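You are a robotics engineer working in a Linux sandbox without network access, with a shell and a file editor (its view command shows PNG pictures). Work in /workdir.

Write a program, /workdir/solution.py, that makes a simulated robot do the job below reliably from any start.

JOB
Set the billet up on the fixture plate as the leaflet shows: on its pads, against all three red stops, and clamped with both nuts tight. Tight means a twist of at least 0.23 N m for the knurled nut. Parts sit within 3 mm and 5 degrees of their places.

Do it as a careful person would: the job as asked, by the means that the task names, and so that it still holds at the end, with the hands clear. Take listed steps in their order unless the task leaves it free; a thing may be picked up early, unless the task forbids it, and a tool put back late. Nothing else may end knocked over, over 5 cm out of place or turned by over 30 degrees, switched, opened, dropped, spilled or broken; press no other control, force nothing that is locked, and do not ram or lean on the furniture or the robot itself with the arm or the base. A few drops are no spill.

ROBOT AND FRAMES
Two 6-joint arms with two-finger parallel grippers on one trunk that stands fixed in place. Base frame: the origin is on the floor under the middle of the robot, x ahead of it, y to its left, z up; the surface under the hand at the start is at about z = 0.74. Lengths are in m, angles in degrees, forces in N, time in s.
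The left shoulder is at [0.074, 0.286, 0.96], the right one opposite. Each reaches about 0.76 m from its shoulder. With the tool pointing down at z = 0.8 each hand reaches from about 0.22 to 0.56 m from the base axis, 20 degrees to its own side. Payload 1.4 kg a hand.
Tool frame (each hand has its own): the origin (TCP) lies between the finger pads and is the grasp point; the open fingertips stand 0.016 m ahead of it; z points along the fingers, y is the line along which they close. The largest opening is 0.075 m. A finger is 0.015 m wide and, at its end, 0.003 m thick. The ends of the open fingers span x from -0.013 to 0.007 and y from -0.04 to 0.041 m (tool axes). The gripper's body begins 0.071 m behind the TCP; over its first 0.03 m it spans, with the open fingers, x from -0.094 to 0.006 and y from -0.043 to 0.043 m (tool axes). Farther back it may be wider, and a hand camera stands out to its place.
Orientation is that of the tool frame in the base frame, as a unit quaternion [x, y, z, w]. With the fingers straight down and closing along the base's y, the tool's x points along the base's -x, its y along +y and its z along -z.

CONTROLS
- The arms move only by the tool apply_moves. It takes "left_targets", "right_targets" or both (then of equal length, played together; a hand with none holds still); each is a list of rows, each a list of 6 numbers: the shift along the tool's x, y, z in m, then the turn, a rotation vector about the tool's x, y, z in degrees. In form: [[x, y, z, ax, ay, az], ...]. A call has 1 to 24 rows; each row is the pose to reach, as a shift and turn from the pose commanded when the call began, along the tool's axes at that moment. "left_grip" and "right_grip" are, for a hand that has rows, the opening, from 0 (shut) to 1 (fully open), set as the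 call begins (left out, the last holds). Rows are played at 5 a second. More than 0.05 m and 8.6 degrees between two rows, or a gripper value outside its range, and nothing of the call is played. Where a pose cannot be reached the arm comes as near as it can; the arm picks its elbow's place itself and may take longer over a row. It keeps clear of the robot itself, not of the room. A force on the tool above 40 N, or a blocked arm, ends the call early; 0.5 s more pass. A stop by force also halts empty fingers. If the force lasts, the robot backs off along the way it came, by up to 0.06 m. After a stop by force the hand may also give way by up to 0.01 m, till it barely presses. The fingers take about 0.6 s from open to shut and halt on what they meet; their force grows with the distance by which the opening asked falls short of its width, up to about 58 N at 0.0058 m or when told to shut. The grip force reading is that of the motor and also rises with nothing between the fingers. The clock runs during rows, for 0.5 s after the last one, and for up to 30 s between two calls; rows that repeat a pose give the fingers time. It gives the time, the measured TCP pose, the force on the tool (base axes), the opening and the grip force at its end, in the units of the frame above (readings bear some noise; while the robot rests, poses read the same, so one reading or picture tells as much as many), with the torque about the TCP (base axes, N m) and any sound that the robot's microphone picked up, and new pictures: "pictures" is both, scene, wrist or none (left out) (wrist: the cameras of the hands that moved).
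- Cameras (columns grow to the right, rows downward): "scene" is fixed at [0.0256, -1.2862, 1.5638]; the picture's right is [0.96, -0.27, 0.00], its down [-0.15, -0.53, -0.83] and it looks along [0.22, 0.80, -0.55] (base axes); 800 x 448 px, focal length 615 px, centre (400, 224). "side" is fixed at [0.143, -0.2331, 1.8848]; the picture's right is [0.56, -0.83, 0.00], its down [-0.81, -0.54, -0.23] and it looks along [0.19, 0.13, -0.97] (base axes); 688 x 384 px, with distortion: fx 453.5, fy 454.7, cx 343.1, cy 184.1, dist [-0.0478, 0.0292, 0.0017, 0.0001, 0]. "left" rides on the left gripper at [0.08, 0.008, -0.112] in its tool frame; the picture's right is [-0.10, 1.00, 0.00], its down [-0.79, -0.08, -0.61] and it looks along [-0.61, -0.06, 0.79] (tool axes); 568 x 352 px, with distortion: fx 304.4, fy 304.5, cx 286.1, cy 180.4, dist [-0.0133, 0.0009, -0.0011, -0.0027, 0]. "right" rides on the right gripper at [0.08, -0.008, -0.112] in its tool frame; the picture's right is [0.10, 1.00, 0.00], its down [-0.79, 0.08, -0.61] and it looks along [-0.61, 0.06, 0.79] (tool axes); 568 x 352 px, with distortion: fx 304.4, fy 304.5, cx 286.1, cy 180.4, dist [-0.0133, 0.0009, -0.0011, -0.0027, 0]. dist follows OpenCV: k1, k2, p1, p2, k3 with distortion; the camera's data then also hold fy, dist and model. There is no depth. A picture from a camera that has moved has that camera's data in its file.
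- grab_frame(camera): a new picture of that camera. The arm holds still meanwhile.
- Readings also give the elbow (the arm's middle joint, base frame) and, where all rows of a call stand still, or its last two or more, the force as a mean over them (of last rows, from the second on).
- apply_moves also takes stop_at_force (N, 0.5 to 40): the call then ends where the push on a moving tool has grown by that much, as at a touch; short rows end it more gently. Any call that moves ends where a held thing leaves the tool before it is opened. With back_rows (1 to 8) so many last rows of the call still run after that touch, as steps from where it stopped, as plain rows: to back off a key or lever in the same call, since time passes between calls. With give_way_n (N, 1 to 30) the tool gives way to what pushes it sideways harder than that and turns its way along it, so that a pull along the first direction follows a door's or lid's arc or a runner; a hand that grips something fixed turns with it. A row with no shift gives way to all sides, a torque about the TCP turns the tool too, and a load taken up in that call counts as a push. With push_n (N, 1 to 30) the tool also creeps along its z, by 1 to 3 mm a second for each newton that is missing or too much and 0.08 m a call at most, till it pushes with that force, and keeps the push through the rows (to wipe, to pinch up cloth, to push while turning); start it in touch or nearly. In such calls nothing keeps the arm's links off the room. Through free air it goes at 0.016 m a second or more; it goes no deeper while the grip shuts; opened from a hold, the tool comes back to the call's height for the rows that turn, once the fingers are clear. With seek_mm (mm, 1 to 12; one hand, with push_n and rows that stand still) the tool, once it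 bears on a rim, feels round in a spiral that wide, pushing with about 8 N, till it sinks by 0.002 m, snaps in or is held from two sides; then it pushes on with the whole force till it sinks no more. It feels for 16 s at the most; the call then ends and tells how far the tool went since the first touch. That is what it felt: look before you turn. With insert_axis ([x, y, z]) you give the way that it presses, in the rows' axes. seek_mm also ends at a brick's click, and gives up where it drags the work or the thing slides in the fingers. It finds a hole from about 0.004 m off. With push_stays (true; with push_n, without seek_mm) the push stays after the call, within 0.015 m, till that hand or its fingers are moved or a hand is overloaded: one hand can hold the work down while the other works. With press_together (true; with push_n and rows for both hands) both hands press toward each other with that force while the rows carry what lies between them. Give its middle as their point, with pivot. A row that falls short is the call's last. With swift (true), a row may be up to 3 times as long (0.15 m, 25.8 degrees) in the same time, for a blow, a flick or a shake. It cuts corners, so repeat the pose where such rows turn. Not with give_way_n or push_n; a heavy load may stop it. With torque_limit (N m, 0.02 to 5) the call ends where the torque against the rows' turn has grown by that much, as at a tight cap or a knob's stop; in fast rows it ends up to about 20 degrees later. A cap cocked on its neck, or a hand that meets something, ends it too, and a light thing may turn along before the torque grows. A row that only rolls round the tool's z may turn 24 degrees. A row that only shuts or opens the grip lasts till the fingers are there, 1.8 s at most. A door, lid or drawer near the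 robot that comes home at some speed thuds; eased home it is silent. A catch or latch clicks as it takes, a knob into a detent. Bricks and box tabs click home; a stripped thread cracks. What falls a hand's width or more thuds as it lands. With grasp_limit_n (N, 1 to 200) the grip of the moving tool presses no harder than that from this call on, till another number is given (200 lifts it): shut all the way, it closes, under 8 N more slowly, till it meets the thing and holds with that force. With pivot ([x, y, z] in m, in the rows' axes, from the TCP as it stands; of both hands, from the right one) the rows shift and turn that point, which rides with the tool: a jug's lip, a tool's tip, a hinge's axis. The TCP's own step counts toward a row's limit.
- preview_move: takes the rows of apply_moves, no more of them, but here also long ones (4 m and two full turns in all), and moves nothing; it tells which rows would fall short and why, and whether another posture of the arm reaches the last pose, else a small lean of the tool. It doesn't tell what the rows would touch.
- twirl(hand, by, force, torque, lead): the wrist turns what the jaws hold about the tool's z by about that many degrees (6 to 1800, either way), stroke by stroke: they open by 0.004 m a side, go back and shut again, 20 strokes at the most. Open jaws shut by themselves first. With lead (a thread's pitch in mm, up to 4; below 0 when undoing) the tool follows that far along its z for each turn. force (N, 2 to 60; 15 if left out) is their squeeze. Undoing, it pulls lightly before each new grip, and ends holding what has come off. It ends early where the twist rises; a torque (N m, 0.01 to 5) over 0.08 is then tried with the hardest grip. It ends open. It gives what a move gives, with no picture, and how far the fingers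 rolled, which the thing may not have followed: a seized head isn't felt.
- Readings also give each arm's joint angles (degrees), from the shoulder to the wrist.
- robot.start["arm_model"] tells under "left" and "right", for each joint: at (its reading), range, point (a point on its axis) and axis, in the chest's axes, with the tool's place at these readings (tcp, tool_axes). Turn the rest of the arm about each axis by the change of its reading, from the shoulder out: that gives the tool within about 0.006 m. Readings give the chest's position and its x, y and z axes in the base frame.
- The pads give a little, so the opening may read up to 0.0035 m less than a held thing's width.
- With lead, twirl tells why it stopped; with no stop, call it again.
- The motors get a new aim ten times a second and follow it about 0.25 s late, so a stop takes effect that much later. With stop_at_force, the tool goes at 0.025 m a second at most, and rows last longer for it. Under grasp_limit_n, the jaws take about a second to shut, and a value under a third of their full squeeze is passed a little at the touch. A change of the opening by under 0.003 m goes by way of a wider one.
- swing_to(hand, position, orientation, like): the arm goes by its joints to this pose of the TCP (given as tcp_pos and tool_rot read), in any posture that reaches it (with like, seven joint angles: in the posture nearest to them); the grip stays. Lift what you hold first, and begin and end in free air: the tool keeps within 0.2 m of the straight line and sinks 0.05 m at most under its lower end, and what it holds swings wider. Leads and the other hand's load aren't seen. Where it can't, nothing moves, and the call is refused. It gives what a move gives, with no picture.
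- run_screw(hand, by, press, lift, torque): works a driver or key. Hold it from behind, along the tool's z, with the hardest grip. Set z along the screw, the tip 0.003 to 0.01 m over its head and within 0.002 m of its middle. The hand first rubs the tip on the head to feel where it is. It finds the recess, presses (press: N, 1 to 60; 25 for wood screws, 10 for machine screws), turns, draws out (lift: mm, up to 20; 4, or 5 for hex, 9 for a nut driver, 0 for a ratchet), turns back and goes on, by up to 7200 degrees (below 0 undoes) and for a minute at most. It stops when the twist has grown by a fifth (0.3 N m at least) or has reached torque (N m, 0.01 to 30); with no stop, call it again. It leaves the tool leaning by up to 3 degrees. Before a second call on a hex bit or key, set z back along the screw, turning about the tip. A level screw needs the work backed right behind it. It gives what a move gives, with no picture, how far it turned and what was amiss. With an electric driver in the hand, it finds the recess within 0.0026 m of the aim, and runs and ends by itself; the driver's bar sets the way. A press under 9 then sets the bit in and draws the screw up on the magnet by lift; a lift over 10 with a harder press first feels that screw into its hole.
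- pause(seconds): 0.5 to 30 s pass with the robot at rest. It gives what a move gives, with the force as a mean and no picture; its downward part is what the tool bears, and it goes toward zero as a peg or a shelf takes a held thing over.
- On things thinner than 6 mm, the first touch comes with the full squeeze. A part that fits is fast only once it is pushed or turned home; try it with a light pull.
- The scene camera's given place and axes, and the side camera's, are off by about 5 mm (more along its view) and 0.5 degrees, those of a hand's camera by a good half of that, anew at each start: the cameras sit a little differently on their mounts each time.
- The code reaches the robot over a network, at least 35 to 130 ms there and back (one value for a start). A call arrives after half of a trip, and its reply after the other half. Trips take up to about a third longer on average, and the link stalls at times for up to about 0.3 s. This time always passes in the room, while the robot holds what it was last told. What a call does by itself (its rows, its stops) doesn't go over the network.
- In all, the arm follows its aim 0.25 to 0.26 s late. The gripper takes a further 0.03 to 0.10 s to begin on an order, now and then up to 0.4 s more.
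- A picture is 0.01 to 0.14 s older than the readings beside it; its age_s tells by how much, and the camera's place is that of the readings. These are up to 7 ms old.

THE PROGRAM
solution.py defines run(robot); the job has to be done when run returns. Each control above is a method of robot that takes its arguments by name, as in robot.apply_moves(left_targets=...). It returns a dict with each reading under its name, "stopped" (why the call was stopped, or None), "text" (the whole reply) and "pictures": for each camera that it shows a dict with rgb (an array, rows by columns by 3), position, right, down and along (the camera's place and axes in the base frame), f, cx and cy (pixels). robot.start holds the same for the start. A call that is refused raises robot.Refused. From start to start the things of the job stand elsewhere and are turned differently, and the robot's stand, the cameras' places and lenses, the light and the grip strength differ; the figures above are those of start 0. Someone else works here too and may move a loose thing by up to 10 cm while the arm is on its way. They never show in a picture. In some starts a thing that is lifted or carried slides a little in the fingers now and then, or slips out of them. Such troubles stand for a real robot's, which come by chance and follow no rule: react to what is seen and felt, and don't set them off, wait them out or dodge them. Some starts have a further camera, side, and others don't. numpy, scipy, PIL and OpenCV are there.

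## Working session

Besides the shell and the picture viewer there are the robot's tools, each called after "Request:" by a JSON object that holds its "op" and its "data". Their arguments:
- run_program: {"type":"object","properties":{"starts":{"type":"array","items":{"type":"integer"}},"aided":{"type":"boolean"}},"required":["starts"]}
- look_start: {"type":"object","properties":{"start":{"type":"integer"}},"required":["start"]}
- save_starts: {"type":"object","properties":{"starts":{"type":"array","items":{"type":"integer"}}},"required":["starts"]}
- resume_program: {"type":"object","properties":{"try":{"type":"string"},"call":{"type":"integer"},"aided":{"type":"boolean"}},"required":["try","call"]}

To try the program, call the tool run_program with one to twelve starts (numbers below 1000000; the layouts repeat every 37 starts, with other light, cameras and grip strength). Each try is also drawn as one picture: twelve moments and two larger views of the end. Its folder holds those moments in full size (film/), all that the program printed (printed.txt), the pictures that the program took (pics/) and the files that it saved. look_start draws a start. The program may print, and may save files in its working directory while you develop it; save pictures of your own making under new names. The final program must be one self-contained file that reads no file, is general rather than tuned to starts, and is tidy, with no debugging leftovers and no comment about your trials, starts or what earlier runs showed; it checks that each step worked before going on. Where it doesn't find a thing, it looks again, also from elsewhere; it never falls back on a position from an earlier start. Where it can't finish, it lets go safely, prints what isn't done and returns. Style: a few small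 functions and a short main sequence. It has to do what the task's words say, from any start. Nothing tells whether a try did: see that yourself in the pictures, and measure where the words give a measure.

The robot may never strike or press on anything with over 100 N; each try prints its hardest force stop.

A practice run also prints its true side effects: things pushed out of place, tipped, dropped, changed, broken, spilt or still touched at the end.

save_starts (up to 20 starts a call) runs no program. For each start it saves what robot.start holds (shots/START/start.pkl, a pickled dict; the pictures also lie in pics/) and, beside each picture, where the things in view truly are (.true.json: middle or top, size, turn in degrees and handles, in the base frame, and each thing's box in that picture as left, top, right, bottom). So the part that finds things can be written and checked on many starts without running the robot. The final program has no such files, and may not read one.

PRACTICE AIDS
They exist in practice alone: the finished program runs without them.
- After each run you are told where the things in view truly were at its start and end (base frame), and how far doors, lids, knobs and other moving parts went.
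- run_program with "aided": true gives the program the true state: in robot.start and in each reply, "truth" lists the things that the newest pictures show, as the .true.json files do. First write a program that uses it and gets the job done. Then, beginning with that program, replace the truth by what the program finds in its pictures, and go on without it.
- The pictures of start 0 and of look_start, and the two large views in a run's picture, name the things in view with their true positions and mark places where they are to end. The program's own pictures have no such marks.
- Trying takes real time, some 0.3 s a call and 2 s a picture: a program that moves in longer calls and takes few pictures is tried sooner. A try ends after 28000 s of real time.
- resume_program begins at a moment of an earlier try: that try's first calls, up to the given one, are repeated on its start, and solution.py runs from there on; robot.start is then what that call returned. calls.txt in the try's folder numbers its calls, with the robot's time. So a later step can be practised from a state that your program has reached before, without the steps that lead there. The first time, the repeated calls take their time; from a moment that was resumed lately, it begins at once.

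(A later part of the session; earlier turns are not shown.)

```bash
cd /workdir && cat src/h_plan.py src/i_bench.py
```

```text
# ---------------------------------------------------------------- planning grasps

GRIP, TIP_CORNERS = np.array([0.0015, 0, 0.012]), np.array([[0.0065, 0, 0.016], [-0.0045, 0, 0.014]])
FINGER_SKIN = np.concatenate([solid.skin(0.006) for solid in FINGERS[1]])
BODY_SKIN = np.concatenate([solid.skin(0.016) for solid in PALM + [CAMERA]])
SIGHT_LINE = np.linspace([0.008, 0, 0], [0.08, 0, -0.112], 16)
GAP = 0.016
RUN_UP = 0.014  # from the fingertips to a thing that they are to push
TILTS = *range(-55, 65, 5), 62, 64, 65, 66, 68, 70


def span(kind, tool):
    """The width of a part between the fingers; the tool's pose is in the part's frame."""
    return kind.height if abs(tool[2, 1]) > 0.7 else kind.width


def hand_points(opening):
    finger = FINGER_SKIN + [0, opening / 2, 0]
    return np.concatenate([finger, finger * [1, -1, 1]])


class Heights:
    """A map of how high the bodies stand, with each of the margins around them."""

    STEP, CORNER, MARGINS = 0.002, np.array([-0.2, -0.9]), np.array([0.002, 0.004, 0.006, 0.01, 0.016])

    def __init__(self, bodies):
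        heights = np.full((600, 900), TABLE, np.float32)
        for solid, place in bodies:
            corners = apply(place, solid.corners)
            mask = np.zeros(heights.shape, np.uint8)
            cv2.fillConvexPoly(mask, cv2.convexHull(self.cells(corners)[:, ::-1].astype(np.int32)), 1)
            heights[mask > 0] = np.maximum(heights[mask > 0], corners[:, 2].max())
        discs = (cv2.getStructuringElement(cv2.MORPH_ELLIPSE, (2 * round(m / self.STEP) + 1,) * 2) for m in self.MARGINS)
        self.maps = np.dstack([cv2.dilate(heights, disc) for disc in discs])

    def cells(self, points):
        return np.clip(np.round((points[:, :2] - self.CORNER) / self.STEP).astype(int), 0, [599, 899])

    def margin(self, points, over=0.0):
        """The widest margin with which all the points stay that far over everything; 0 if there is none."""
        i, j = self.cells(points).T
        return np.max(self.MARGINS * np.all(self.maps[i, j] < points[:, 2:] - over, axis=0))

    def clearance(self, tool, opening, over=0.001):
        return min(self.margin(apply(tool, hand_points(opening)), over), self.margin(apply(tool, BODY_SKIN), over + 0.002))


@functools.lru_cache(maxsize=20000)
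def hold(kind, spin, tilt, flip, along):
    """The tool's pose in the frame of a part that it grips; with a flip of 90 degrees, by its top and underside."""
    if abs(flip) == 90:
        axes = pointing(spin, tilt, flip)
        return pose(UP * kind.height / 2 - axes @ GRIP, axes)
    axes = pointing(spin + flip, tilt)
    tips = max(*((GRIP - TIP_CORNERS) @ axes[2]), 0.003)
    offset = (UP if kind.round else turn("z", spin)[:, 0]) * along / 1000
    return pose(offset + UP * (kind.low + tips) - axes @ GRIP, axes)


class Grasp:
    """A pose of an arm's tool at a part, with the widest gap for which there is room; cost is None if it cannot be."""

    def __init__(self, arm, tool, width, lift, heights):
        self.arm, self.tool, self.cost = arm, tool, None
        if tool[2, 2] < -0.3 and (room := arm.room(tool)) > 3 and arm.room(raised(tool, lift)) > 2:
            for gap, extra in ((GAP, 0), (GAP / 2, 3)):
                self.opening = min(width + gap, FULL_OPENING)
                if clearance := heights.clearance(tool, self.opening):
                    lean, roll = np.degrees(np.arccos(min(-tool[2, 2], 1))), arm.joints(tool)[5]
                    blind = not heights.margin(apply(tool, SIGHT_LINE), -0.004)
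                    self.cost = ((lean / 25) ** 2 + (max(20 - room, 0) / 10) ** 2 + (roll / 100) ** 2 + (0.006 / clearance) ** 2
                                 + extra + 2.5 * blind + 4 * arm.failed_at(tool))
                    break


def grasps(arms, kind, place, heights, lift, skew=(0, 0, 0)):
    """The best grasp of a part at this place, for each arm and way of holding it."""
    best, up = {}, place[2, :3]
    tilts = TILTS if up[2] > 0.9 else range(-180, 180, 5)
    flips = (0, 180) if kind is STRAP else (0,)
    if kind in PEGS and abs(up[2]) < 0.2 or kind is STRAP and abs(up[1]) > 0.5:
        flips += (90, -90)
    for way in itertools.product(arms, tilts, flips, kind.along, [any(skew)]):
        arm, tilt, flip, along, askew = way
        spins = (heading(up), heading(up) + 180) if kind.round and abs(up[2]) < 0.9 else kind.spins
        if kind.round and tilt >= 60 and up[2] > 0.9:
            spins = round(heading((place[:3, 3] - arm.base) @ place[:3, :3])) + np.arange(-45, 46, 3)
        for spin in spins:
            tool = hold(kind, spin, tilt, flip, along)
            tool = moved(tool, apply(tool, GRIP), np.r_[0, 0, 0, skew]) if askew else tool
            grasp = Grasp(arm, place @ tool, span(kind, tool) + 0.01 * askew, lift, heights)
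            if grasp.cost is not None:
                grasp.cost += 1.5 * (along != kind.along[0])
                if way not in best or grasp.cost < best[way].cost:
                    best[way] = grasp
    return best


def pickups(bench, thing):
    """The grasps of a thing where it is, if need be a little high. A long one may be met askew: it lines up as the fingers shut."""
    kind, heights, best = thing.kind, Heights(bench.bodies(thing)), {}
    yaws, rolls = ((0,), (0,)) if kind.round else ((0, -8, 8, -15, 15, -22, 22), (0, -6, 6, -12, 12))
    variants = itertools.product(yaws, rolls, {0, {BILLET: 0.007, STRAP: 0.0025}.get(kind, kind.drop)})
    for extra, yaw, roll, rise in sorted(((yaw / 7) ** 2 + (roll / 5) ** 2 + 500 * rise, yaw, roll, rise) for yaw, roll, rise in variants):
        if not (roll and rise > 0.005) and extra < min((grasp.cost for grasp in best.values()), default=np.inf) + 4:
            for way, grasp in grasps(bench.arms, kind, raised(thing.place, rise), heights, 0.02, (roll, 0, yaw)).items():
                grasp.cost += extra
                if way not in best or grasp.cost < best[way].cost:
                    best[way] = grasp
    return best


def rests(bench, thing):
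    """Places where a part may be put down to be gripped anew, each with its cost. From a leaning one it falls over."""
    kind, heights, spots = thing.kind, Heights(bench.bodies(thing)), []
    ring = np.array([turn("z", a)[0] * r for a in range(0, 360, 15) for r in np.linspace(0.01, max(0.035, kind.corners[:, 0].max() + 0.015), 5)])
    grid = [np.array([x, y, TABLE]) for x in bench.plate[0, 3] + np.arange(-0.125, 0.16, 0.025) for y in np.arange(-0.45, 0.46, 0.025)]
    for spot in sorted(grid, key=lambda p: sum(np.linalg.norm(p - arm.base) ** 4 for arm in bench.arms)):
        if heights.margin(spot + ring, -0.001) >= 0.006 and all(np.linalg.norm(spot - other) > 0.09 for other in spots):
            spots.append(spot)
    turned = [pose(spot, turn("z", yaw)) for spot in spots[:8] for yaw in range(0, 360, 30)]
    if kind is STRAP and thing.place[2, 2] < 0.9:
        axis, tilts = ("y", (180, 73, -73)) if thing.place[2, 2] < -0.9 else ("x", (48, -48))
        places = [kind.laid(spot, tilt, axis) for spot in turned[:60] for tilt in tilts]
        return [(3, pose(place[:3, 2] * [0.03, 0.03, 0]) @ place) for place in places]
    places = [(6 if kind in PEGS else 3, place) for place in (turned[::12] if kind.round else turned)]
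    if kind in PEGS:
        holes = [bench.plate @ seat for peg_kind in PEGS for seat in peg_kind.seats]
        places += [(3, hole) for hole in holes if heights.margin(raised(hole, 0.015)[None, :3, 3]) >= 0.01]
    if kind.round and thing.place[2, 2] < 0.9:
        places += [(3, kind.laid(spot, 90)) for spot in turned]
        places += [(5, kind.laid(spot, 110)) for spot in turned]
    return places


class Move:
    """One carrying of a thing to a place; pick and put are the tool's poses on it at the two ends."""

    def __init__(self, thing, pick, place, put):
        self.thing, self.arm, self.origin, self.place = thing, pick.arm, thing.place, place
        self.pick, self.put = inv(thing.place) @ pick.tool, inv(raised(place, thing.kind.drop)) @ put.tool
        self.openings, self.width = (pick.opening, put.opening), span(thing.kind, self.pick)


def first_move(bench, thing, starts, seat, ends):
    """The first move on the cheapest route of a thing to a seat, straight or by way of rests. What is met askew needs a rest."""
    kind, onward = thing.kind, {way: (grasp.cost, seat, grasp) for way, grasp in ends.items()}
    cheapest = lambda ways: min([(ways[w].cost + onward[w][0], w) for w in ways if w in onward], key=lambda c: c[0], default=(np.inf, None))
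    if cheapest(starts)[0] > 9:
        heights = Heights(bench.bodies(thing))
        stops = [(cost, place, grasps(bench.arms, kind, raised(place, kind.drop), heights, 0.02)) for cost, place in rests(bench, thing)]
        for cost, place, ways in stops * 3:
            cost += 10 if kind is STRAP and 0 < place[2, 2] < 0.9 else cheapest(ways)[0]
            for (way, grasp), askew in itertools.product(ways.items(), (False, True)):
                if cost + grasp.cost < onward.get((*way[:4], askew), [np.inf])[0]:
                    onward[(*way[:4], askew)] = cost + grasp.cost, place, grasp
    cost, way = cheapest(starts)
    if way is None:
        return None
    note("plan", kind.name, way[0].side, way[1:], round(starts[way].cost, 1), round(cost, 1), "direct" if onward[way][1] is seat else np.round(onward[way][1][:3, [3, 2]].T, 2).tolist())
    return Move(thing, starts[way], *onward[way][1:])


def plan(bench, kind):
    """Pairs the loose parts of a kind with the free seats, and gives the next move."""
    things, seats = bench.loose(kind), bench.free_seats(kind)
    starts = [pickups(bench, thing) for thing in things]
    near = lambda seat: next((thing for thing in things if thing.covers(seat[:3, 3], 0.004)), None)
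    ends = [grasps(bench.arms, kind, raised(seat, kind.drop), Heights(bench.bodies(near(seat))), kind.entry + 0.008) for seat in seats]
    ends = [{way: grasp for way, grasp in ways.items() if kind is not BILLET or way[3] == 0} for ways in ends]
    free = lambda i, j: near(seats[j]) in (None, things[i])
    cost = functools.cache(lambda i, j: min([starts[i][way].cost + ends[j][way].cost for way in starts[i] if way in ends[j]], default=99) if free(i, j) else 999)
    order = min(itertools.permutations(range(len(seats)), len(things)), key=lambda p: sum(cost(*pair) for pair in enumerate(p)))
    rank = (lambda pair: pair[1]) if kind is NUT else lambda pair: (cost(*pair) < 9, cost(*pair))
    for i, j in sorted(enumerate(order), key=rank):
        if free(i, j) and (move := first_move(bench, things[i], starts[i], seats[j], ends[j])):
            return move
    return None


def pushed(thing, point, shift):
    """The places through which a thing slides and turns when a point of it is pushed so far."""
    places, steps, size = [thing.place], round(np.linalg.norm(shift) / 0.006), np.ptp(thing.kind.corners, axis=0).max()
    for at in point + np.arange(steps)[:, None] * shift / steps:
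        lever = (at - apply(places[-1], [0, 0, thing.kind.height / 2])) * [1, 1, 0]
        spin = np.cross(lever, shift / steps) / (lever @ lever + (size / 3) ** 2)
        places.append(pose(shift / steps) @ moved(places[-1], at, np.r_[0, 0, 0, np.degrees(spin)]))
    return places


def plan_push(bench, thing):
    """How shut fingertips may push a thing to where it can be gripped: the arm, its pose beside the thing, and the shift."""
    kind, skin, choices = thing.kind, apply(thing.place, thing.kind.skin), []
    around, others = Heights(bench.bodies()), Heights(bench.bodies(thing))
    for angle, aside, length in itertools.product(range(0, 360, 30), (0, -0.35, 0.35), (0.02, 0.045)):
        ahead, across = turn("z", angle)[:, :2].T
        lane = skin[np.argsort(np.abs((skin - thing.centre) @ across - aside * np.ptp(skin @ across)))[:len(skin) // 8]]
        point = np.r_[lane[np.argmin(lane @ ahead), :2], skin[:, 2].min() + 0.003]
        places, shift = pushed(thing, point, length * ahead), (length + RUN_UP) * ahead
        if places[-1][0, 3] < min(point[0], bench.plate[0, 3] - 0.05) or not all(others.margin(apply(p, kind.skin), -0.003) for p in places[2:]):
            continue
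        tools = [pose(point - RUN_UP * ahead - axes @ TIP_CORNERS.mean(axis=0), axes) for axes in itertools.starmap(pointing, itertools.product(range(0, 360, 30), TILTS[::2]))]
        starts = [Grasp(arm, raised(tool, 0.002), -GAP / 2, 0.01, around) for arm in bench.arms for tool in tools]
        for start in sorted((start for start in starts if start.cost is not None), key=lambda start: start.cost):
            if all(Grasp(start.arm, pose(k * shift) @ start.tool, -GAP / 2, 0.01, others).cost is not None for k in (1, 0.75, 0.5, 0.25)):
                ahead = sorted(grasp.cost for grasp in grasps(bench.arms, kind, raised(places[-1], kind.drop), others, 0.02).values())
                far = min(np.linalg.norm(places[-1][:3, 3] - arm.base) for arm in bench.arms)
                choices.append((np.mean((ahead + [20] * 3)[:3]) + 60 * far + 0.5 * start.cost, start.arm, start.tool, shift))
                break
    if not choices:
        raise Trouble(f"no way was found to move the {kind.name}")
    note("push plan", *[(round(c[0], 1), c[1].side, np.round(c[3], 3)) for c in sorted(choices, key=lambda c: c[0])[:3]])
    return min(choices, key=lambda choice: choice[0])[1:]


# ---------------------------------------------------------------- the bench and what is on it

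TABLE_AREA = np.array([0.51, -0.06]), (0.39, 0.66)
TABLE_EDGE = 0.175  # before the middle of the plate
REACH = 0.8


class Bench:
    """The arms, and what is known of the things before them."""

    def __init__(self, robot):
        self.arms = [Arm(robot, side) for side in ("right", "left")]
        self.things = [Thing(TRUNK, pose())]
        self.misses = []  # kind and point of each part that was looked or felt for in vain

    def of(self, *kinds):
        return [thing for thing in self.things if thing.kind in kinds]

    def loose(self, kind):
        return [thing for thing in self.of(kind) if not thing.seated]

    def free_seats(self, kind):
        seats = [self.plate @ seat for seat in kind.seats]
        return [seat for seat in seats if not any(thing.seated and thing.covers(seat[:3, 3]) for thing in self.of(kind))]

    @property
    def plate(self):
        return self.of(PLATE)[0].place

    def seat_of(self, thing, height=0.003):
        """The free seat that a thing is in or at most this far over, or None."""
        for seat in self.free_seats(thing.kind):
            seat = thing.kind.like(seat, thing.place)
            miss = np.abs(untwist(inv(seat) @ thing.place))
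            shift, angle = (0.0016, 1.4) if thing.kind is BILLET else (0.0026, 3)
            if max(miss[:2]) < shift and miss[2] < height and max(miss[3:]) < angle:
                return seat
        return None

    def misled(self, kind, point):
        """How often a part of this kind was sought here in vain."""
        return sum(other is kind and np.linalg.norm(where[:2] - point[:2]) < 0.012 for other, where in self.misses)

    def bodies(self, without=None):
        return [(solid, thing.place) for thing in self.things if thing is not without for solid in thing.kind.shape]

    def blockers(self, point, kind):
        """The bodies that may hide a part of this kind at this point."""
        near = [thing for thing in self.things if thing.kind is not kind and thing.covers(point, 0.07)]
        return [(solid, thing.place) for thing in near for solid in thing.kind.shape]

    def supports(self, kind, point, tilts):
        """The heights on which a part at this point may rest, each with the tilts possible there; and whether that is its seat."""
        seats = [(seat, 0.012 if kind in (STRAP, BILLET) else 0.005, True) for seat in self.free_seats(kind) if kind in STEPS]
        seats += [(self.plate @ seat, 0.005, False) for other in PEGS if kind in PEGS for seat in other.seats]
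        for seat, reach, own in seats:
            if 0 in tilts and np.linalg.norm(seat[:2, 3] - point[:2]) < reach:
                return [(seat[2, 3], [0])], own
        under = [thing for thing in self.of(PLATE, RACK, STAND, BILLET, STRAP) if thing.covers(point, -0.002) and kind in STEPS and thing.kind is not kind]
        top = max([PLATE_TOP if thing.kind is PLATE else thing.place[2, 3] + thing.kind.height for thing in under], default=TABLE)
        for holder in self.of(RACK if kind in PEGS else STAND if kind is WASHER else None):
            if 0 in tilts and holder.covers(point, 0.014):
                return [((holder.place @ holder.kind.seats[0])[2, 3], [0]), (top, tilts)], False
        return [(top, tilts)], False


def hints(bench, kind, views, centre, half, count, on_plate):
    """Spots where a part of this kind may be: strength, pose, possible tilts, and the level that it was sought on.

    Colour gives most. Grey parts are also sought by their edges where they have the leaflet or the plate behind them.
    """
    for (tilts, colour, size, height), level in itertools.product(SIGNS[kind], TABLE + np.arange(6 if on_plate else 2) * 0.02):
        yield from ((*hint, tilts, level) for hint in patches(views, colour, size, np.r_[centre[:2], level + height], half, count))
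    if kind is PILLAR:
        yield from ((*hint, (0, 180), TABLE) for hint in silhouettes(views, kind, raised(pose(), TABLE), centre, half, count))
    if on_plate and kind in (PILLAR, WASHER):
        low, high = np.maximum(centre[:2] - half, bench.plate[:2, 3] - (0.08, 0.15)), np.minimum(centre[:2] + half, bench.plate[:2, 3] + (0.08, 0.15))
        ways = [(PLATE_TOP, yaw, 90) for yaw in range(0, 360, 15)] if kind is PILLAR else [(PLATE_TOP + rise, 0, 0) for rise in (0, 0.044, 0.056)]
        for level, yaw, tilt in ways:
            resting = kind.laid(pose(UP * level, turn("z", yaw)), tilt)
            yield from ((*hint, (tilt,), level) for hint in silhouettes(views, kind, resting, (low + high) / 2, (high - low) / 2, 1 if tilt else count))
    if on_plate:
        yield from ((0.8, seat, (0,), seat[2, 3]) for seat in bench.free_seats(kind))


def candidates(bench, kind, views, centre, half, count, on_plate=False):
    """What looks like this kind in the views around `centre` and is no other known thing; the best first."""
    found = []
    others = [thing for thing in bench.things if (thing.kind is not kind or thing.seated)
              and not (thing.kind in (RACK, STAND) and kind.round) and not (on_plate and thing.kind in (PLATE, BILLET, STRAP) and thing.kind is not kind)]
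    for strength, hint, tilts, level in hints(bench, kind, views, centre, half, count, on_plate):
        point = hint[:3, 3]
        supports, own = bench.supports(kind, point, tilts)
        taken = not (own and on_plate) and any(thing.covers(point, 0.003) for thing in others)
        bolt = kind is WASHER and np.min(np.linalg.norm(apply(inv(bench.plate), point)[:2] - BOLTS, axis=1)) < 0.007
        if taken or bolt or kind in STEPS and min(np.linalg.norm((point - arm.base)[:2]) for arm in bench.arms) > REACH:
            continue
        for z, tilts in supports:
            spot, blockers = pose([*point[:2], z], hint[:3, :3]), bench.blockers(point, kind) * kind.round
            if abs(z - level) < 0.012 and (seeing := best_views(views, kind, kind.laid(spot, tilts[0]), blockers)):
                place, score = best_posture(kind, spot, tilts, seeing, blockers)
                found.append(Thing(kind, place, strength * score * 0.6 ** bench.misled(kind, point)))
    return sorted(found, key=lambda thing: -thing.score)


def take_stock(bench, kind, views, centre, half, on_plate=False):
    """Brings what is known of one kind up to date with these views."""
    wanted = len(bench.free_seats(kind)) if kind in STEPS else 1
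    floor = np.clip(bench.plate[0, 3] - TABLE_EDGE - centre[0] + half[0], 0, half[0])
    centre, half = centre[:2] + [floor / 2, 0], (half[0] - floor / 2, half[1])
    known = bench.loose(kind)
    for thing in known:
        blockers = bench.blockers(thing.centre, kind)
        if seeing := best_views(views, kind, thing.place, blockers):
            thing.score = min(thing.score, 0.7 * measure(kind, thing.place, seeing, 0.008, blockers=blockers)[1].max())
    found = candidates(bench, kind, views, centre, half, wanted + (8 if kind.round else 2), on_plate) if wanted else []
    bench.things = [thing for thing in bench.things if thing not in known]
    for thing in sorted(known + found, key=lambda t: -t.score):
        if len(bench.loose(kind)) < wanted and thing.score > 0.25 and not any(other.covers(thing.centre, 0.006) for other in bench.loose(kind)):
            bench.things.append(thing)
```

```bash
cd /workdir && cat src/j_move.py; cat src/x_dev.py; cat tmp/r1.py
```

```text
# ---------------------------------------------------------------- moving about and looking

SIGHT = np.array([-0.34, 0, 0.94])  # in the tool frame: the camera's best line of sight past the fingers
RANDOM = np.random.default_rng(1)  # so that a second look is not just the first one again
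RINGS = ((0.24, -7, (-50, -15, 20, 55)), (0.31, 4, (40, 0, -40)), (0.38, 15, (-50, -15, 20, 55)), (0.45, 27, (35, 0, -35)))


def travel(bench, arm, end, heights, cargo=np.zeros((0, 3))):
    """Takes the tool up, across and down to a pose, as low as is safe. `cargo`: points of what it holds."""
    for other in bench.arms:
        if other is not arm and not other.parked and end is not arm.home:
            travel(bench, other, other.home, heights)
    points, start, best = np.concatenate([hand_points(arm.reading("opening")), BODY_SKIN, cargo]), arm.target, (-1, None)
    for height, pulled_in in itertools.product((0.8, 0.83, 0.86, 0.89, 0.93, 0.97), (False, True)):
        stops = [arm.within_reach(raised(tool, max(z - tool[2, 3], 0))) for tool, z in ((start, max(height, min(end[2, 3], 0.93))), (end, height))]
        if pulled_in:
            stops.insert(1, arm.polar(-np.sign(arm.base[1]) * heading(start[:3, 3] + end[:3, 3] - 2 * arm.base), 0.36, height, 0))
        path = stops[:1] + [tool for a, b in zip(stops, stops[1:]) for tool in arm.arc(a, b)]
        margin = min(heights.margin(apply(tool, points), 0.018) for tool in path)
        best = max(best, (margin, path), key=lambda b: b[0])
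        if margin == Heights.MARGINS[-1]:
            break
    path, arm.parked, arm.bias = best[1], False, np.zeros(6)
    if not ((path[0][2, 3] < start[2, 3] + 0.002 or arm.line(path[0], 0.02)) and arm.regain_aim() and arm.glide(path[1:])
            and (path[-1][2, 3] < end[2, 3] + 0.002 or arm.line(end, 0.02))):
        raise Trouble(f"the {arm.side} arm was stopped on its way: {arm.reply['stopped'] or 'out of reach'}")
    arm.parked = end is arm.home


def viewpoint(arms, point, heights, used, nearest):
    """The best arm and pose for seeing the point near and unhidden, from another side than the eyes in `used`."""
    sights, choices = [(point - eye) / np.linalg.norm(point - eye) for eye in used], []
    for yaw, pitch in itertools.product(range(0, 360, 15), range(-30, 50, 10)):
        axes = pointing(yaw, pitch)
        apart = min([np.linalg.norm(axes @ SIGHT - sight) for sight in sights], default=1)
        for arm, distance in itertools.product(arms, nearest + np.array([0, 0.04, 0.09, 0.15, 0.23])):
            cost = distance / 0.06 + 4 * (1 + axes[2] @ SIGHT) + 5 * max(0.7 - apart, 0) + abs(wrap(yaw - heading(point - arm.base))) / 90
            choices.append((cost + RANDOM.uniform(0, 0.5), arm, pose(point - axes @ (distance * SIGHT + arm.mount[:3, 3]), axes)))
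    for _, arm, tool in sorted(choices, key=lambda c: c[0]):
        if arm.room(tool) > 3 and all(heights.clearance(tool, opening, 0.03) > 0.012 for opening in (FULL_OPENING, 0.04, 0)):
            if heights.margin(np.linspace(point, (tool @ arm.mount)[:3, 3], 40)[6:], -0.004):
                return arm, tool
    raise Trouble("there is no place to look from")


def look_at(bench, arms, point, nearest, count=1, used=()):
    """Takes close pictures of a point from different sides."""
    heights, views = Heights(bench.bodies()), []
    for _ in range(count):
        arm, tool = viewpoint(arms, point, heights, [*used, *(view.eye for view in views)], nearest)
        travel(bench, arm, tool, heights)
        views.append(arm.look())
    return views


def scan(bench):
    """Pictures of all the table, from high over it."""
    views = []
    for arm in bench.arms:
        arm.swing(raised(arm.target, max(0.97 - arm.target[2, 3], 0)))
        arm.regain_aim()
        arm.swing(arm.home)
    for arm in bench.arms:
        for radius, pitch, angles in RINGS:
            for inward in angles:
                arm.swing(arm.polar(inward, radius, 0.97, pitch))
                views.append(arm.look())
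        arm.swing(arm.home)
        arm.parked = True
    return views


def circle_plate(arm, centre, seed):
    """Pictures of the plate with the arm in varied postures."""
    random, views = np.random.default_rng(seed), []
    for _ in range(5000):
        yaw = heading(centre - arm.base) + (-1) ** len(views) * random.uniform(20, 100)
        axes = pointing(yaw, random.uniform(-35, 45), random.uniform(-15, 15))
        tool = pose(centre + axes @ (SIGHT * random.uniform(0.19, 0.3) / min(axes[2] @ SIGHT, -0.1) - arm.mount[:3, 3]), axes)
        hand = apply(tool, np.vstack([BODY_SKIN, np.zeros(3)]))
        if arm.room(tool) > 3 and axes[2] @ SIGHT < -0.6 and hand[:, 2].min() > 0.885 and hand[:, 0].min() > 0.15 and hand[:, 0].max() < centre[0] + 0.17:
            arm.swing(tool)
            views.append(arm.look())
            if len(views) == 7:
                break
    arm.swing(arm.home)
    return views


def get_bearings(bench, views):
    """Finds the plate and calibrates the arms on it; gives all the views with their true poses."""
    guesses = {view: guess_plate(view) for view in views}
    own = lambda arm: sorted((view for view in guesses if view.arm is arm), key=lambda view: -guesses[view][0])
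    likeliest = lambda: max(guesses.values(), key=lambda guess: guess[0])[1]
    for arm in bench.arms:
        arm.table, arm.tips = table_colour(own(arm)), find_fingertips(own(arm), arm.mount)
        for seed in (2, 3, 4):
            guesses.update({view: guess_plate(view) for view in circle_plate(arm, likeliest()[:3, 3], seed)})
            if arm.sight(own(arm)[:8], [guesses[view][1] for view in own(arm)], (0.008, 0.006, 0.003), (0.03, 6)):
                break
        else:
            raise Trouble("the fixture plate was not found")
    plate = calibrate(bench.arms, likeliest())
    for arm in bench.arms:
        arm.sight(map(arm.locate, own(arm)), itertools.repeat(plate), (0.008, 0.004), (0.005, 1))
    bench.things.append(Thing(PLATE, calibrate(bench.arms, plate)))
    return [view.arm.locate(view) for view in guesses]


def survey(bench):
    """Finds the plate, the leaflet, the holders and the parts."""
    views = get_bearings(bench, scan(bench))
    bench.things.append(find_leaflet(views, bench.plate))
    for kind in SIGNS:
        take_stock(bench, kind, views, *TABLE_AREA)


def search(bench, kind, point=None):
    """Looks for missing parts: around the point, then wider, then over all the table."""
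    def complete(least):
        return sum(thing.score > least for thing in bench.loose(kind)) >= len(bench.free_seats(kind))

    views = []
    for offsets in ([(0, 0)] * 3, [(-0.08, 0), (0, 0.11), (0.08, 0), (0, -0.11)]) if point is not None else ():
        for offset in offsets:
            with contextlib.suppress(Trouble):
                views += look_at(bench, bench.arms, np.r_[point[:2] + offset, PLATE_TOP + 0.03], 0.26, used=[view.eye for view in views[-2:]])
        for other in (RACK, STAND, kind):
            take_stock(bench, other, views, point, (0.18, 0.2), other is kind)
        note("search", len(views), [(round(t.score, 2), np.round(t.centre, 3), round(t.place[2, 2], 1)) for t in bench.loose(kind)])
        if complete(0.8):
            return
    views += scan(bench)
    for other in (RACK, STAND, kind):
        take_stock(bench, other, views, *TABLE_AREA, other is kind)
    note("search all", [(round(t.score, 2), np.round(t.centre, 3), round(t.place[2, 2], 1)) for t in bench.loose(kind)])


import pickle, time, base64, traceback
np.set_printoptions(precision=4, suppress=True, linewidth=200, legacy='1.25')
LOG=[]; DEV={'calls':0,'robot':None}
NAMES={'pad':'rest pad','stop':'stop pin','heel pillar':'heel pillar','billet':'flat billet','strap':'strap clamp','washer':'clamp washer','nut':'knurled nut'}
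KINDS={k.name:k for k in (*STEPS,RACK,STAND,PLATE,LEAFLET,TRUNK)}
def note(*a,arm=None,**kw):
    if 'kind' in kw: kw['kind']=kw['kind'].name
    line=f"{DEV['calls']} "+' '.join(map(str,a))
    LOG.append(dict(kw,line=line,call=DEV['calls'],tool=None if arm is None else arm.tool,now=DEV.get('last',{}).get('truth') if arm else None))
    open('notes.txt','a').write(line+'\n')
def log(**kw): LOG.append(dict(kw,call=DEV['calls']))
class Spy:
    def __init__(s,robot): s.r=robot; s.start=robot.start; s.Refused=robot.Refused
    def __getattr__(s,n):
        def f(**kw):
            DEV['calls']+=1; r=getattr(s.r,n)(**kw); DEV['last']=r
            LOG.append(dict(call=DEV['calls'],fn=n,raw={k:v for k,v in r.items() if k.startswith(('left_','right_'))},rows=[len(kw.get(h+'_targets',())) for h in('left','right')]))
            odd=[l for l in r.get('text','').split('\n') if l.strip() and not l.startswith(('t:','left_','right_','chest','picture','stops so far')) and 'pics/' not in l and 'joints allow' not in l]
            if odd: note('CALL',' | '.join(odd)[:260])
            return r
        return f
_look=Arm.look
def look(self):
    v=_look(self); ok,j=cv2.imencode('.jpg',v.rgb,[cv2.IMWRITE_JPEG_QUALITY,97,cv2.IMWRITE_JPEG_SAMPLING_FACTOR,cv2.IMWRITE_JPEG_SAMPLING_FACTOR_444])
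    LOG.append(dict(view=dict(png=j,lens=v.lens,pose=v.pose,tool=v.tool,q=v.q,opening=v.opening,side=self.side),call=DEV['calls'],truth=self.reply.get('truth')))
    return v
Arm.look=look
def checkpoint(bench,name=None):
    S=dict(arms=[{k:v for k,v in A.__dict__.items() if k not in('robot','sightings','reply')} for A in bench.arms],things=[{**t.__dict__,'kind':t.kind.name} for t in bench.things],call=DEV['calls'])
    pickle.dump(S,open(f"state{DEV['calls']}.pkl",'wb')); note('--- checkpoint')
def restore(robot,blob):
    S=pickle.loads(base64.b64decode(blob)) if isinstance(blob,bytes) else blob; B=Bench.__new__(Bench); B.arms=[]; B.things=[]; DEV['calls']=S['call']; B.misses=[]
    for d in S['arms']:
        A=Arm.__new__(Arm); A.__dict__.update(d); A.robot=robot; A.sightings=[]; A.failures=[]; B.arms.append(A)
        if robot is not None: A.update(robot.start)
    for d in S['things']:
        t=Thing.__new__(Thing); t.__dict__.update(d); t.kind=KINDS[d['kind']]; B.things.append(t)
    return B
def dump(): pickle.dump(LOG,open('log.pkl','wb'))
_run,_survey=run,survey
def survey(bench):
    if not bench.of(PLATE):
        _survey(bench)
        note('stock',[len(a.sightings) for a in bench.arms],*[t.kind.name[:3]+'%.2f'%t.score for t in bench.things[2:]])
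def run(robot):
    global Bench
    robot=Spy(robot); t0=time.time()
    bench=restore(robot,BLOB) if 'BLOB' in globals() else Bench(robot)
    _B=Bench; Bench=lambda r:bench
    try:
        _run(robot)
        if all(not bench.free_seats(k) for k in STEPS): print('done')
    except Exception as e:
        note('END',traceback.format_exc()); print(traceback.format_exc()[-300:])
    Bench=_B; checkpoint(bench); print(DEV['calls'],round(time.time()-t0),round(time.process_time())); dump()
```

```bash
cd /workdir && cat src/k_do.py
```

```text
# ---------------------------------------------------------------- picking and placing

MISHAPS = 8  # with one kind of part, before giving up
SQUEEZE = 100  # N: more than the fingers can give
NUDGES = [(0, 0), (0, 0), (1, 0), (-1, 0), (0, 0), (2, 0), (-2, 0), (0, 0.8), (0, -0.8), (0, 0), (3.2, 0), (-3.2, 0), (4.5, 0), (-4.5, 0)]


def study(bench, arms, thing, count, used=()):
    """Close views of a thing; a long one is seen from farther and from two sides."""
    return look_at(bench, arms, thing.centre, *((0.17, count) if thing.kind.round else (0.27, 2)), used)


def refine(bench, thing, views, slack=0.002):
    """Corrects a thing's place from views, of which the last has to show it there; gives the least score. `slack`: how unsure its height is."""
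    blockers = bench.blockers(thing.centre, thing.kind)
    views = [view for view in views if unhidden(thing.kind.shape, thing.place, view, blockers)] or views
    for reach, least in ((0.004 + slack / 2, 0.45), (0.012, 0.6)):
        place, scores = measure(thing.kind, thing.place, views, reach, (0.02, 0.02, slack), blockers)
        note("refine", np.round(scores, 2), np.round(1000 * (place - thing.place)[:3, 3], 1), arm=views[-1].arm, kind=thing.kind, place=place)
        if min(scores[-1], scores.mean()) > least:
            thing.place = place
            return scores.min()
    bench.misses.append((thing.kind, thing.centre))
    raise Trouble(f"the {thing.kind.name} is no longer where it was")


def approach(bench, move):
    """Brings the open hand over the part, and finds that again. Gives the views, or None if it lies otherwise than planned."""
    arm, thing, kind = move.arm, move.thing, move.thing.kind
    hover = arm.within_reach(raised(thing.place @ move.pick, 0.05))
    views = study(bench, [arm], thing, 1, [(hover @ arm.mount)[:3, 3]])
    arm.grip(move.openings[0])
    travel(bench, arm, hover, Heights(bench.bodies()))
    views.append(arm.look())
    found = candidates(bench, kind, views, thing.centre, (0.04 if kind.round else 0.09,) * 2, 2, bench.of(PLATE)[0].covers(thing.centre))
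    found = [other for other in found if other.score > 0.45 and np.linalg.norm(other.centre - thing.centre) < 0.03]
    note("approach", [(round(f.score, 2), np.round(1000 * (f.centre - thing.centre), 1)) for f in found[:2]])
    if found:
        thing.place, thing.score = kind.like(found[0].place, thing.place), found[0].score
    refine(bench, thing, views)
    change = untwist(inv(move.origin) @ thing.place)
    if np.linalg.norm(change[3:]) < 20 and Grasp(arm, thing.place @ move.pick, move.openings[0] - GAP, 0.02, Heights(bench.bodies(thing))).cost is not None:
        return views
    return None


def pick(bench, move, views):
    """Grips the part and lifts it a little; gives its pose in the tool frame."""
    arm, thing, kind = move.arm, move.thing, move.thing.kind
    tool = lambda: thing.place @ move.pick
    arm.settle(arm.within_reach(raised(tool(), kind.height - kind.low + 0.01)), 0.003, 3)
    arm.settle(tool(), 0.003, 2)
    refine(bench, thing, views + [arm.look()])
    if np.linalg.norm((arm.tool - tool())[:3, 3]) > 0.0012:
        arm.settle(tool(), 0.0012, 5)
    shift = apply(inv(arm.tool) @ tool(), GRIP) - GRIP
    arm.grip(0, grasp_limit_n=SQUEEZE)
    note("gripped", arm.reading("opening"), np.round(1000 * shift, 1), arm=arm)
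    if not arm.holds(move.width) or not arm.line(arm.within_reach(raised(arm.target, kind.entry + 0.014)), 0.006):
        bench.misses.append((kind, thing.centre))
        raise Trouble(f"the {kind.name} was not picked up")
    return pose(shift * [1, 0, 1]) @ inv(move.put)


def on_plate(bench, view):
    """The shift that takes a place on the plate to where this view has it."""
    camera, plugs = sight_plate(view, bench.plate)
    note("plugs", plugs)
    return np.eye(4) if camera is None else view.pose @ inv(camera)


def check_hold(arm, kind):
    if not arm.holds(kind.width):
        raise Trouble(f"the {kind.name} slipped out of the fingers")


def line_up(bench, move, held):
    """Looks at the held part, which may have slid down, and at the plate. Gives its pose in the tool frame, and its place as this arm has it."""
    arm, kind = move.arm, move.thing.kind
    view = arm.look()
    check_hold(arm, kind)
    place = pose((on_plate(bench, view) @ move.place)[:3, 3], move.place[:3, :3])
    sight = view.eye - (view.tool @ held)[:3, 3]
    slides = np.arange(0, 0.02, 0.004) if np.hypot(*sight[:2]) > 0.3 * sight[2] else [0]  # from straight above a slide does not show
    fits = [measure(kind, raised(view.tool @ held, -slide), [view], 0.004, (0.003, 0.003, 0.003 + slide), held=True) for slide in slides]
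    seen, scores = max(fits, key=lambda f: f[1][0] * (1.3 if f is fits[0] else 1))
    note("line up", np.round(1000 * (place - move.place)[:3, 3], 1), np.round([f[1][0] for f in fits], 2), np.round(1000 * (inv(view.tool) @ seen - held)[:3, 3], 1), arm=arm, kind=kind, place=seen, seat=place, before=view.tool @ held)
    return inv(view.tool) @ seen if scores[0] > 0.5 else held, place


def insert(bench, move, held):
    """Lowers the part into its hole or over its stud, trying again a little to the side where it does not go."""
    arm, kind = move.arm, move.thing.kind
    for ahead, aside in NUDGES:
        if ahead == aside == 0:
            held, place = line_up(bench, move, held)
        tool = place @ inv(held)
        tool[:3, 3] += 0.0015 * (ahead * np.cross(tool[:3, 1], UP) + aside * tool[:3, 1])
        arm.settle(raised(tool, kind.entry + 0.004))
        arm.line(raised(tool, kind.drop - 0.004), 0.003)
        check_hold(arm, kind)
        miss = (arm.tool - tool)[:3, 3]
        note("insert", ahead, aside, "[0 0]", np.round(1000 * (arm.tool @ held - place)[:3, 3], 1), np.round(arm.reading("contact_force")), arm=arm)
        if start_thread(bench, move, tool, place) if kind is NUT else miss[2] < 0.007 and np.hypot(*miss[:2]) < 0.01:
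            return
        arm.line(raised(tool, kind.entry + 0.01), 0.006)
    raise Trouble(f"the {kind.name} did not go to its place")


def set_billet(bench, move, held):
    """Sets the billet on its pads a little short of the stops, then slides it against them."""
    arm, toward = move.arm, bench.plate[:3, :3] @ [1, 1, 0]
    held, place = line_up(bench, move, held)
    at = lambda press, height: pose(press * toward + height * UP) @ place @ inv(held)
    arm.settle(at(-0.007, BILLET.entry + 0.006), 0.002, 3)
    arm.settle(at(-0.006, 0.0015), 0.002, 3)
    note("billet low", np.round(1000 * (arm.tool @ held - place)[:3, 3], 1), np.round(arm.reading("contact_force")), arm=arm)
    for press, height in ((0.019, -0.002), (0.019, -0.008), (0.004, -0.008), (-0.001, -0.008)):
        arm.line(at(press, height), 0.003)
        note("billet", np.round(1000 * (arm.tool @ held - place)[:3, 3], 1), np.round(arm.reading("contact_force")), arm=arm)
    check_hold(arm, BILLET)


def set_down(arm, tool):
    """Lowers what the hand holds onto a level place."""
    with contextlib.suppress(Trouble):
        arm.settle(raised(tool, 0.008), 0.002, 3)
        arm.line(raised(tool, -0.003), 0.003)


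def let_go(arm, opening):
    """Opens the hand and takes it up, or draws it back if one finger lies under the part."""
    arm.grip(max(opening, arm.reading("opening")))
    away = -arm.tool[:3, 2] if abs(arm.tool[2, 1]) > 0.5 else UP
    arm.line(arm.within_reach(pose(0.05 * away) @ arm.tool), 0.008)


def bring(bench, move, place, held):
    """Carries the held part to just over a place."""
    kind = move.thing.kind
    travel(bench, move.arm, move.arm.within_reach(raised(place @ inv(held), kind.entry + 0.018)), Heights(bench.bodies(move.thing)), apply(held, kind.skin))


def carry(bench, move):
    """Takes one part to its seat or to a rest on the way there. After a mishap, what the hand still holds goes back."""
    arm, thing, kind = move.arm, move.thing, move.thing.kind
    views = approach(bench, move)
    if views is None:
        return
    try:
        held = pick(bench, move, views)
        if not bench.of(PLATE)[0].covers(move.place[:3, 3]):
            bring(bench, move, move.place, held)
            set_down(arm, raised(move.place, kind.drop) @ inv(held))
        else:
            if kind is NUT:
                move.place = turning(arm, move.place @ inv(held), move.place, Heights(bench.bodies(thing)), 90)[-1] @ held
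            bring(bench, move, move.place, held)
            (set_billet if kind is BILLET else insert)(bench, move, held)
        thing.place = move.place
    except Trouble:
        arm.failures.append(arm.tool)
        if arm.holds(move.width):
            bring(bench, move, thing.place, inv(move.pick))
            set_down(arm, thing.place @ move.pick)
        else:
            thing.place = arm.tool @ inv(move.pick)
        raise
    finally:
        let_go(arm, move.openings[1])


def push(bench, thing):
    """Pushes a thing that cannot be gripped where it lies to a better place."""
    refine(bench, thing, study(bench, bench.arms, thing, 2))
    arm, tool, shift = plan_push(bench, thing)
    arm.grip(0)
    try:
        travel(bench, arm, arm.within_reach(raised(tool, 0.04)), Heights(bench.bodies()))
        arm.settle(tool, 0.002, 3)
        arm.line(pose(shift) @ tool, 0.004, stop_at_force=15)
        note("pushed", np.round(1000 * (arm.tool - tool)[:3, 3]), np.round(arm.reading("contact_force")), [(t['centre'], t['yaw']) for t in arm.reply.get('truth') or [] if NAMES[thing.kind.name] == t['name']], arm=arm)
    finally:
        arm.line(arm.within_reach(raised(arm.tool, 0.05)), 0.008)
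        arm.grip(FULL_OPENING / 2)


def confirm(bench, thing):
    """Looks from two sides whether a part is in its seat."""
    views = study(bench, [arm for arm in bench.arms if not arm.parked] or bench.arms, thing, 2)
    for view in views:
        view.pose = inv(on_plate(bench, view)) @ view.pose
    if refine(bench, thing, views, 0.008 if thing.kind is NUT else 0.003) < 0.45:
        raise Trouble(f"the {thing.kind.name} is not seen in its place")
    seat = bench.seat_of(thing)
    note("confirm", seat is not None, *[np.round(untwist(inv(thing.kind.like(s, thing.place)) @ thing.place) * [1e3, 1e3, 1e3, 1, 1, 1], 1) for s in bench.free_seats(thing.kind) if np.linalg.norm((s - thing.place)[:3, 3]) < 0.02])
    if seat is not None:
        thing.place, thing.seated = seat, True


def set_all(bench, kind):
    """Brings a part of this kind to each of its seats, looking and trying again after a mishap."""
    mishaps, lost = 0, None
    for arm in bench.arms:
        arm.failures.clear()
    for _ in range(5 * len(kind.seats) + 3 * MISHAPS):
        if not bench.free_seats(kind) or mishaps > MISHAPS:
            break
        checkpoint(bench)
        thing = None
        try:
            if lost is not None or not bench.loose(kind):
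                point, lost = lost, None
                search(bench, kind, point)
            thing = next((t for t in bench.loose(kind) if bench.seat_of(t, 0.012 if kind is NUT else 0.003) is not None), None)
            if thing is None:
                move = plan(bench, kind)
                thing = move.thing if move else max(bench.loose(kind), key=lambda t: t.score, default=None)
                if move is None:
                    if thing and thing.score > 0.45 and bench.misled(kind, thing.centre):
                        push(bench, thing)
                    elif thing:
                        bench.misses.append((kind, thing.centre))
                    raise Trouble(f"the {kind.name} could not be gripped")
                carry(bench, move)
                continue
            if kind is NUT:
                tighten(bench, thing)
            confirm(bench, thing)
        except Trouble as trouble:
            note("TROUBLE", trouble)
            mishaps += 1
            if thing := thing or min(bench.loose(kind), key=lambda t: t.score, default=None):
                bench.things.remove(thing)
                lost = thing.centre
    if bench.free_seats(kind):
        raise Trouble(f"a {kind.name} is not in its place")


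# ---------------------------------------------------------------- the nuts

TIGHT = 0.5  # N m: twice what the job asks, as the joints' friction shows in the reading


def turning(arm, tool, stud, heights, degrees):
    """The poses through which the hand is free to turn about a stud, by so many degrees at the most."""
    poses = (moved(tool, stud[:3, 3], np.r_[np.zeros(5), angle]) for angle in np.linspace(0, degrees, abs(degrees) // 5 + 1)[1:])
    return [tool, *itertools.takewhile(lambda p: Grasp(arm, p, NUT.width, 0.03, heights).cost is not None, poses)]


def start_thread(bench, move, tool, place):
    """Turns the nut onto the end of the stud, and tries with a light pull whether it has taken."""
    arm = move.arm
    poses = turning(arm, raised(tool, 0.001), place, Heights(bench.bodies(move.thing)), -170)
    arm.glide(poses)
    check_hold(arm, NUT)
    low = arm.tool[2, 3]
    arm.line(raised(poses[-1], 0.022), 0.006)
    taken = arm.tool[2, 3] - low < 0.006
    note("thread", 5 * len(poses), round(1000 * (arm.tool[2, 3] - low), 1), np.round(arm.reading("contact_force")), arm=arm)
    arm.glide([raised(poses[-1], 0.005)] if taken else [raised(tool, 0.02) for tool in poses[::-1]])
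    return taken


def tighten(bench, nut):
    """Turns a nut down, stroke by stroke, until the twist has twice stopped the hand."""
    heights, stud = Heights(bench.bodies(nut)), pose([*nut.place[:2, 3], PLATE_TOP + NUT.seats[0][2, 3] + 0.002])
    choices = [(grasp, turning(grasp.arm, turning(grasp.arm, grasp.tool, stud, heights, 85)[-1], stud, heights, -170))
               for grasp in grasps(bench.arms, NUT, stud, heights, 0.03).values()]
    choices = [(grasp, poses) for grasp, poses in choices if len(poses) > 5]
    if not choices:
        raise Trouble("a nut is out of reach")
    grasp, poses = max(choices, key=lambda c: len(c[1]) / (3 + c[0].cost))
    arm, stops = grasp.arm, 0
    travel(bench, arm, arm.within_reach(raised(grasp.tool, 0.04)), heights)
    shift = pose(apply(on_plate(bench, arm.look()), stud[:3, 3]) - stud[:3, 3])
    poses = [shift @ tool for tool in poses]
    arm.line(shift @ grasp.tool, 0.006, opening=NUT.width + GAP)
    note("tighten", arm.side, round(np.degrees(np.arccos(-grasp.tool[2, 2] * 0.999999))), 5 * len(poses))
    for _ in range(5000 // (5 * len(poses))):
        arm.glide(poses[min(range(len(poses)), key=lambda k: np.abs(poses[k] - arm.tool).sum())::-1])
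        arm.settle(poses[0], 0.0015, 3)
        arm.grip(0, grasp_limit_n=SQUEEZE)
        if not arm.holds(NUT.width):
            break
        stops = 0 if arm.glide(poses, torque_limit=TIGHT) else stops + 1
        note("stroke", stops, round(np.linalg.norm(untwist(inv(poses[0]) @ arm.tool)[3:])), np.round(1000 * (arm.tool - poses[-1])[:3, 3], 1), arm.reading("ft_torque"), arm.reading("opening"))
        arm.grip(NUT.width + GAP)
        if stops == 2:
            break
    let_go(arm, NUT.width + GAP)
    if stops < 2:
        raise Trouble("a nut did not come tight")
```

```bash
cd /workdir && cat lg.py && ls runs/048_start3057 && grep -n -E "plan|approach|TROUBLE|refine" runs/048_start3057/notes.txt | sed -n '1,400p' | awk -F: '{print $2":"$3}' | awk '$1>=440 && $1<=720' | cut -c1-170 | head -50
```

```text
import sys,time,pickle,glob
for f in sorted(glob.glob('src/[a-w]_*.py'))+['src/x_dev.py']: exec(open(f).read())
from dev import load,sheet,overlay
def note(*a,**k): print(*a)
np.set_printoptions(precision=2,suppress=True,linewidth=220)
def views(run,B=None):
    L=load(f'runs/{run}/log.pkl'); V={}
    for l in L:
        if 'view' in l:
            d=l['view']; rgb=cv2.imdecode(d['png'],1); K=d['lens']; p=d['pose']
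            v=View(dict(rgb=rgb,f=K[0,0],fy=K[1,1],cx=K[0,2],cy=K[1,2],right=p[:3,0],down=p[:3,1],along=p[:3,2],position=p[:3,3]))
            v.tool,v.q,v.opening,v.side,v.truth=d['tool'],d['q'],d['opening'],d['side'],l['truth']; V[l['call']]=v
            if B: v.arm=B.arms[v.side=='left']; v.arm.locate(v)
    return V,[l for l in L if 'line' in l]
def state(run,call):
    ns=sorted(int(f.split('state')[-1][:-4]) for f in glob.glob(f'runs/{run}/state*.pkl'))
    return restore(None,load(f'runs/{run}/state{max([n for n in ns if n<=call],default=ns[0])}.pkl'))
def pics(run,a,b,cols=3,scale=1,name='tmp/a.png'):
    V,N=views(run); ims=[]
    for c,v in V.items():
        if a<=c<=b:
            im=(255*(v.rgb/255)**.8).astype(np.uint8)
            for n in N:
                if n['call']==c and 'place' in n:
                    for u,w in v.project(outline(KINDS[n['kind']].shape,n['place'],v,[])[0][::2]): cv2.circle(im,(round(u),round(w)),0,(0,255,255),-1)
            cv2.putText(im,str(c),(4,16),0,.6,(255,255,0),2); ims.append(im)
    sheet(ims,cols,name,scale)
calls.txt
film
film.png
log.pkl
notes.txt
pics
printed.txt
solution.py
state1002.pkl
state1007.pkl
state1035.pkl
state106.pkl
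state1142.pkl
state1173.pkl
state1319.pkl
state138.pkl
state160.pkl
state166.pkl
state232.pkl
state236.pkl
state260.pkl
state268.pkl
state293.pkl
state298.pkl
state322.pkl
state330.pkl
state352.pkl
state357.pkl
state383.pkl
state416.pkl
state421.pkl
state428.pkl
state434.pkl
state440.pkl
state446.pkl
state469.pkl
state475.pkl
state559.pkl
state647.pkl
state733.pkl
state750.pkl
state869.pkl
state876.pkl
state907.pkl
state912.pkl
state94.pkl
state941.pkl
state946.pkl
state975.pkl
state980.pkl
440 approach []:
440 refine [1.01 1.41] [-1.4 -0.5 -0.3]:
440 plan heel pillar left (66, 0, 8, False) 19.8 28.4 direct:
446 approach []:
446 refine [0.96 1.52] [0.4 0.7 0. ]:
446 plan heel pillar right (0, 0, 0, False) 0.1 0.5 direct:
454 approach [(1.2, array([ 0.4, -0.6,  0.5])), (1.1, array([ 0.4, -0.6,  0.5]))]:
454 refine [1.36 1.07] [-0.   0.   0.4]:
457 refine [1.33 1.07 1.09] [-0.1  0.   0.2]:
475 refine [1.33 0.96] [ 0.5  0.1 -0. ]:
475 TROUBLE the heel pillar could not be gripped:
559 TROUBLE the heel pillar could not be gripped:
642 plan heel pillar right (45, 0, 0, False) 4.7 8.8 direct:
647 approach []:
647 refine [0.98 0.17] [-1.  -2.4 -0.4]:
647 refine [0.97 0.17] [-0.6 -2.4 -0.4]:
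647 TROUBLE the heel pillar is no longer where it was:
```

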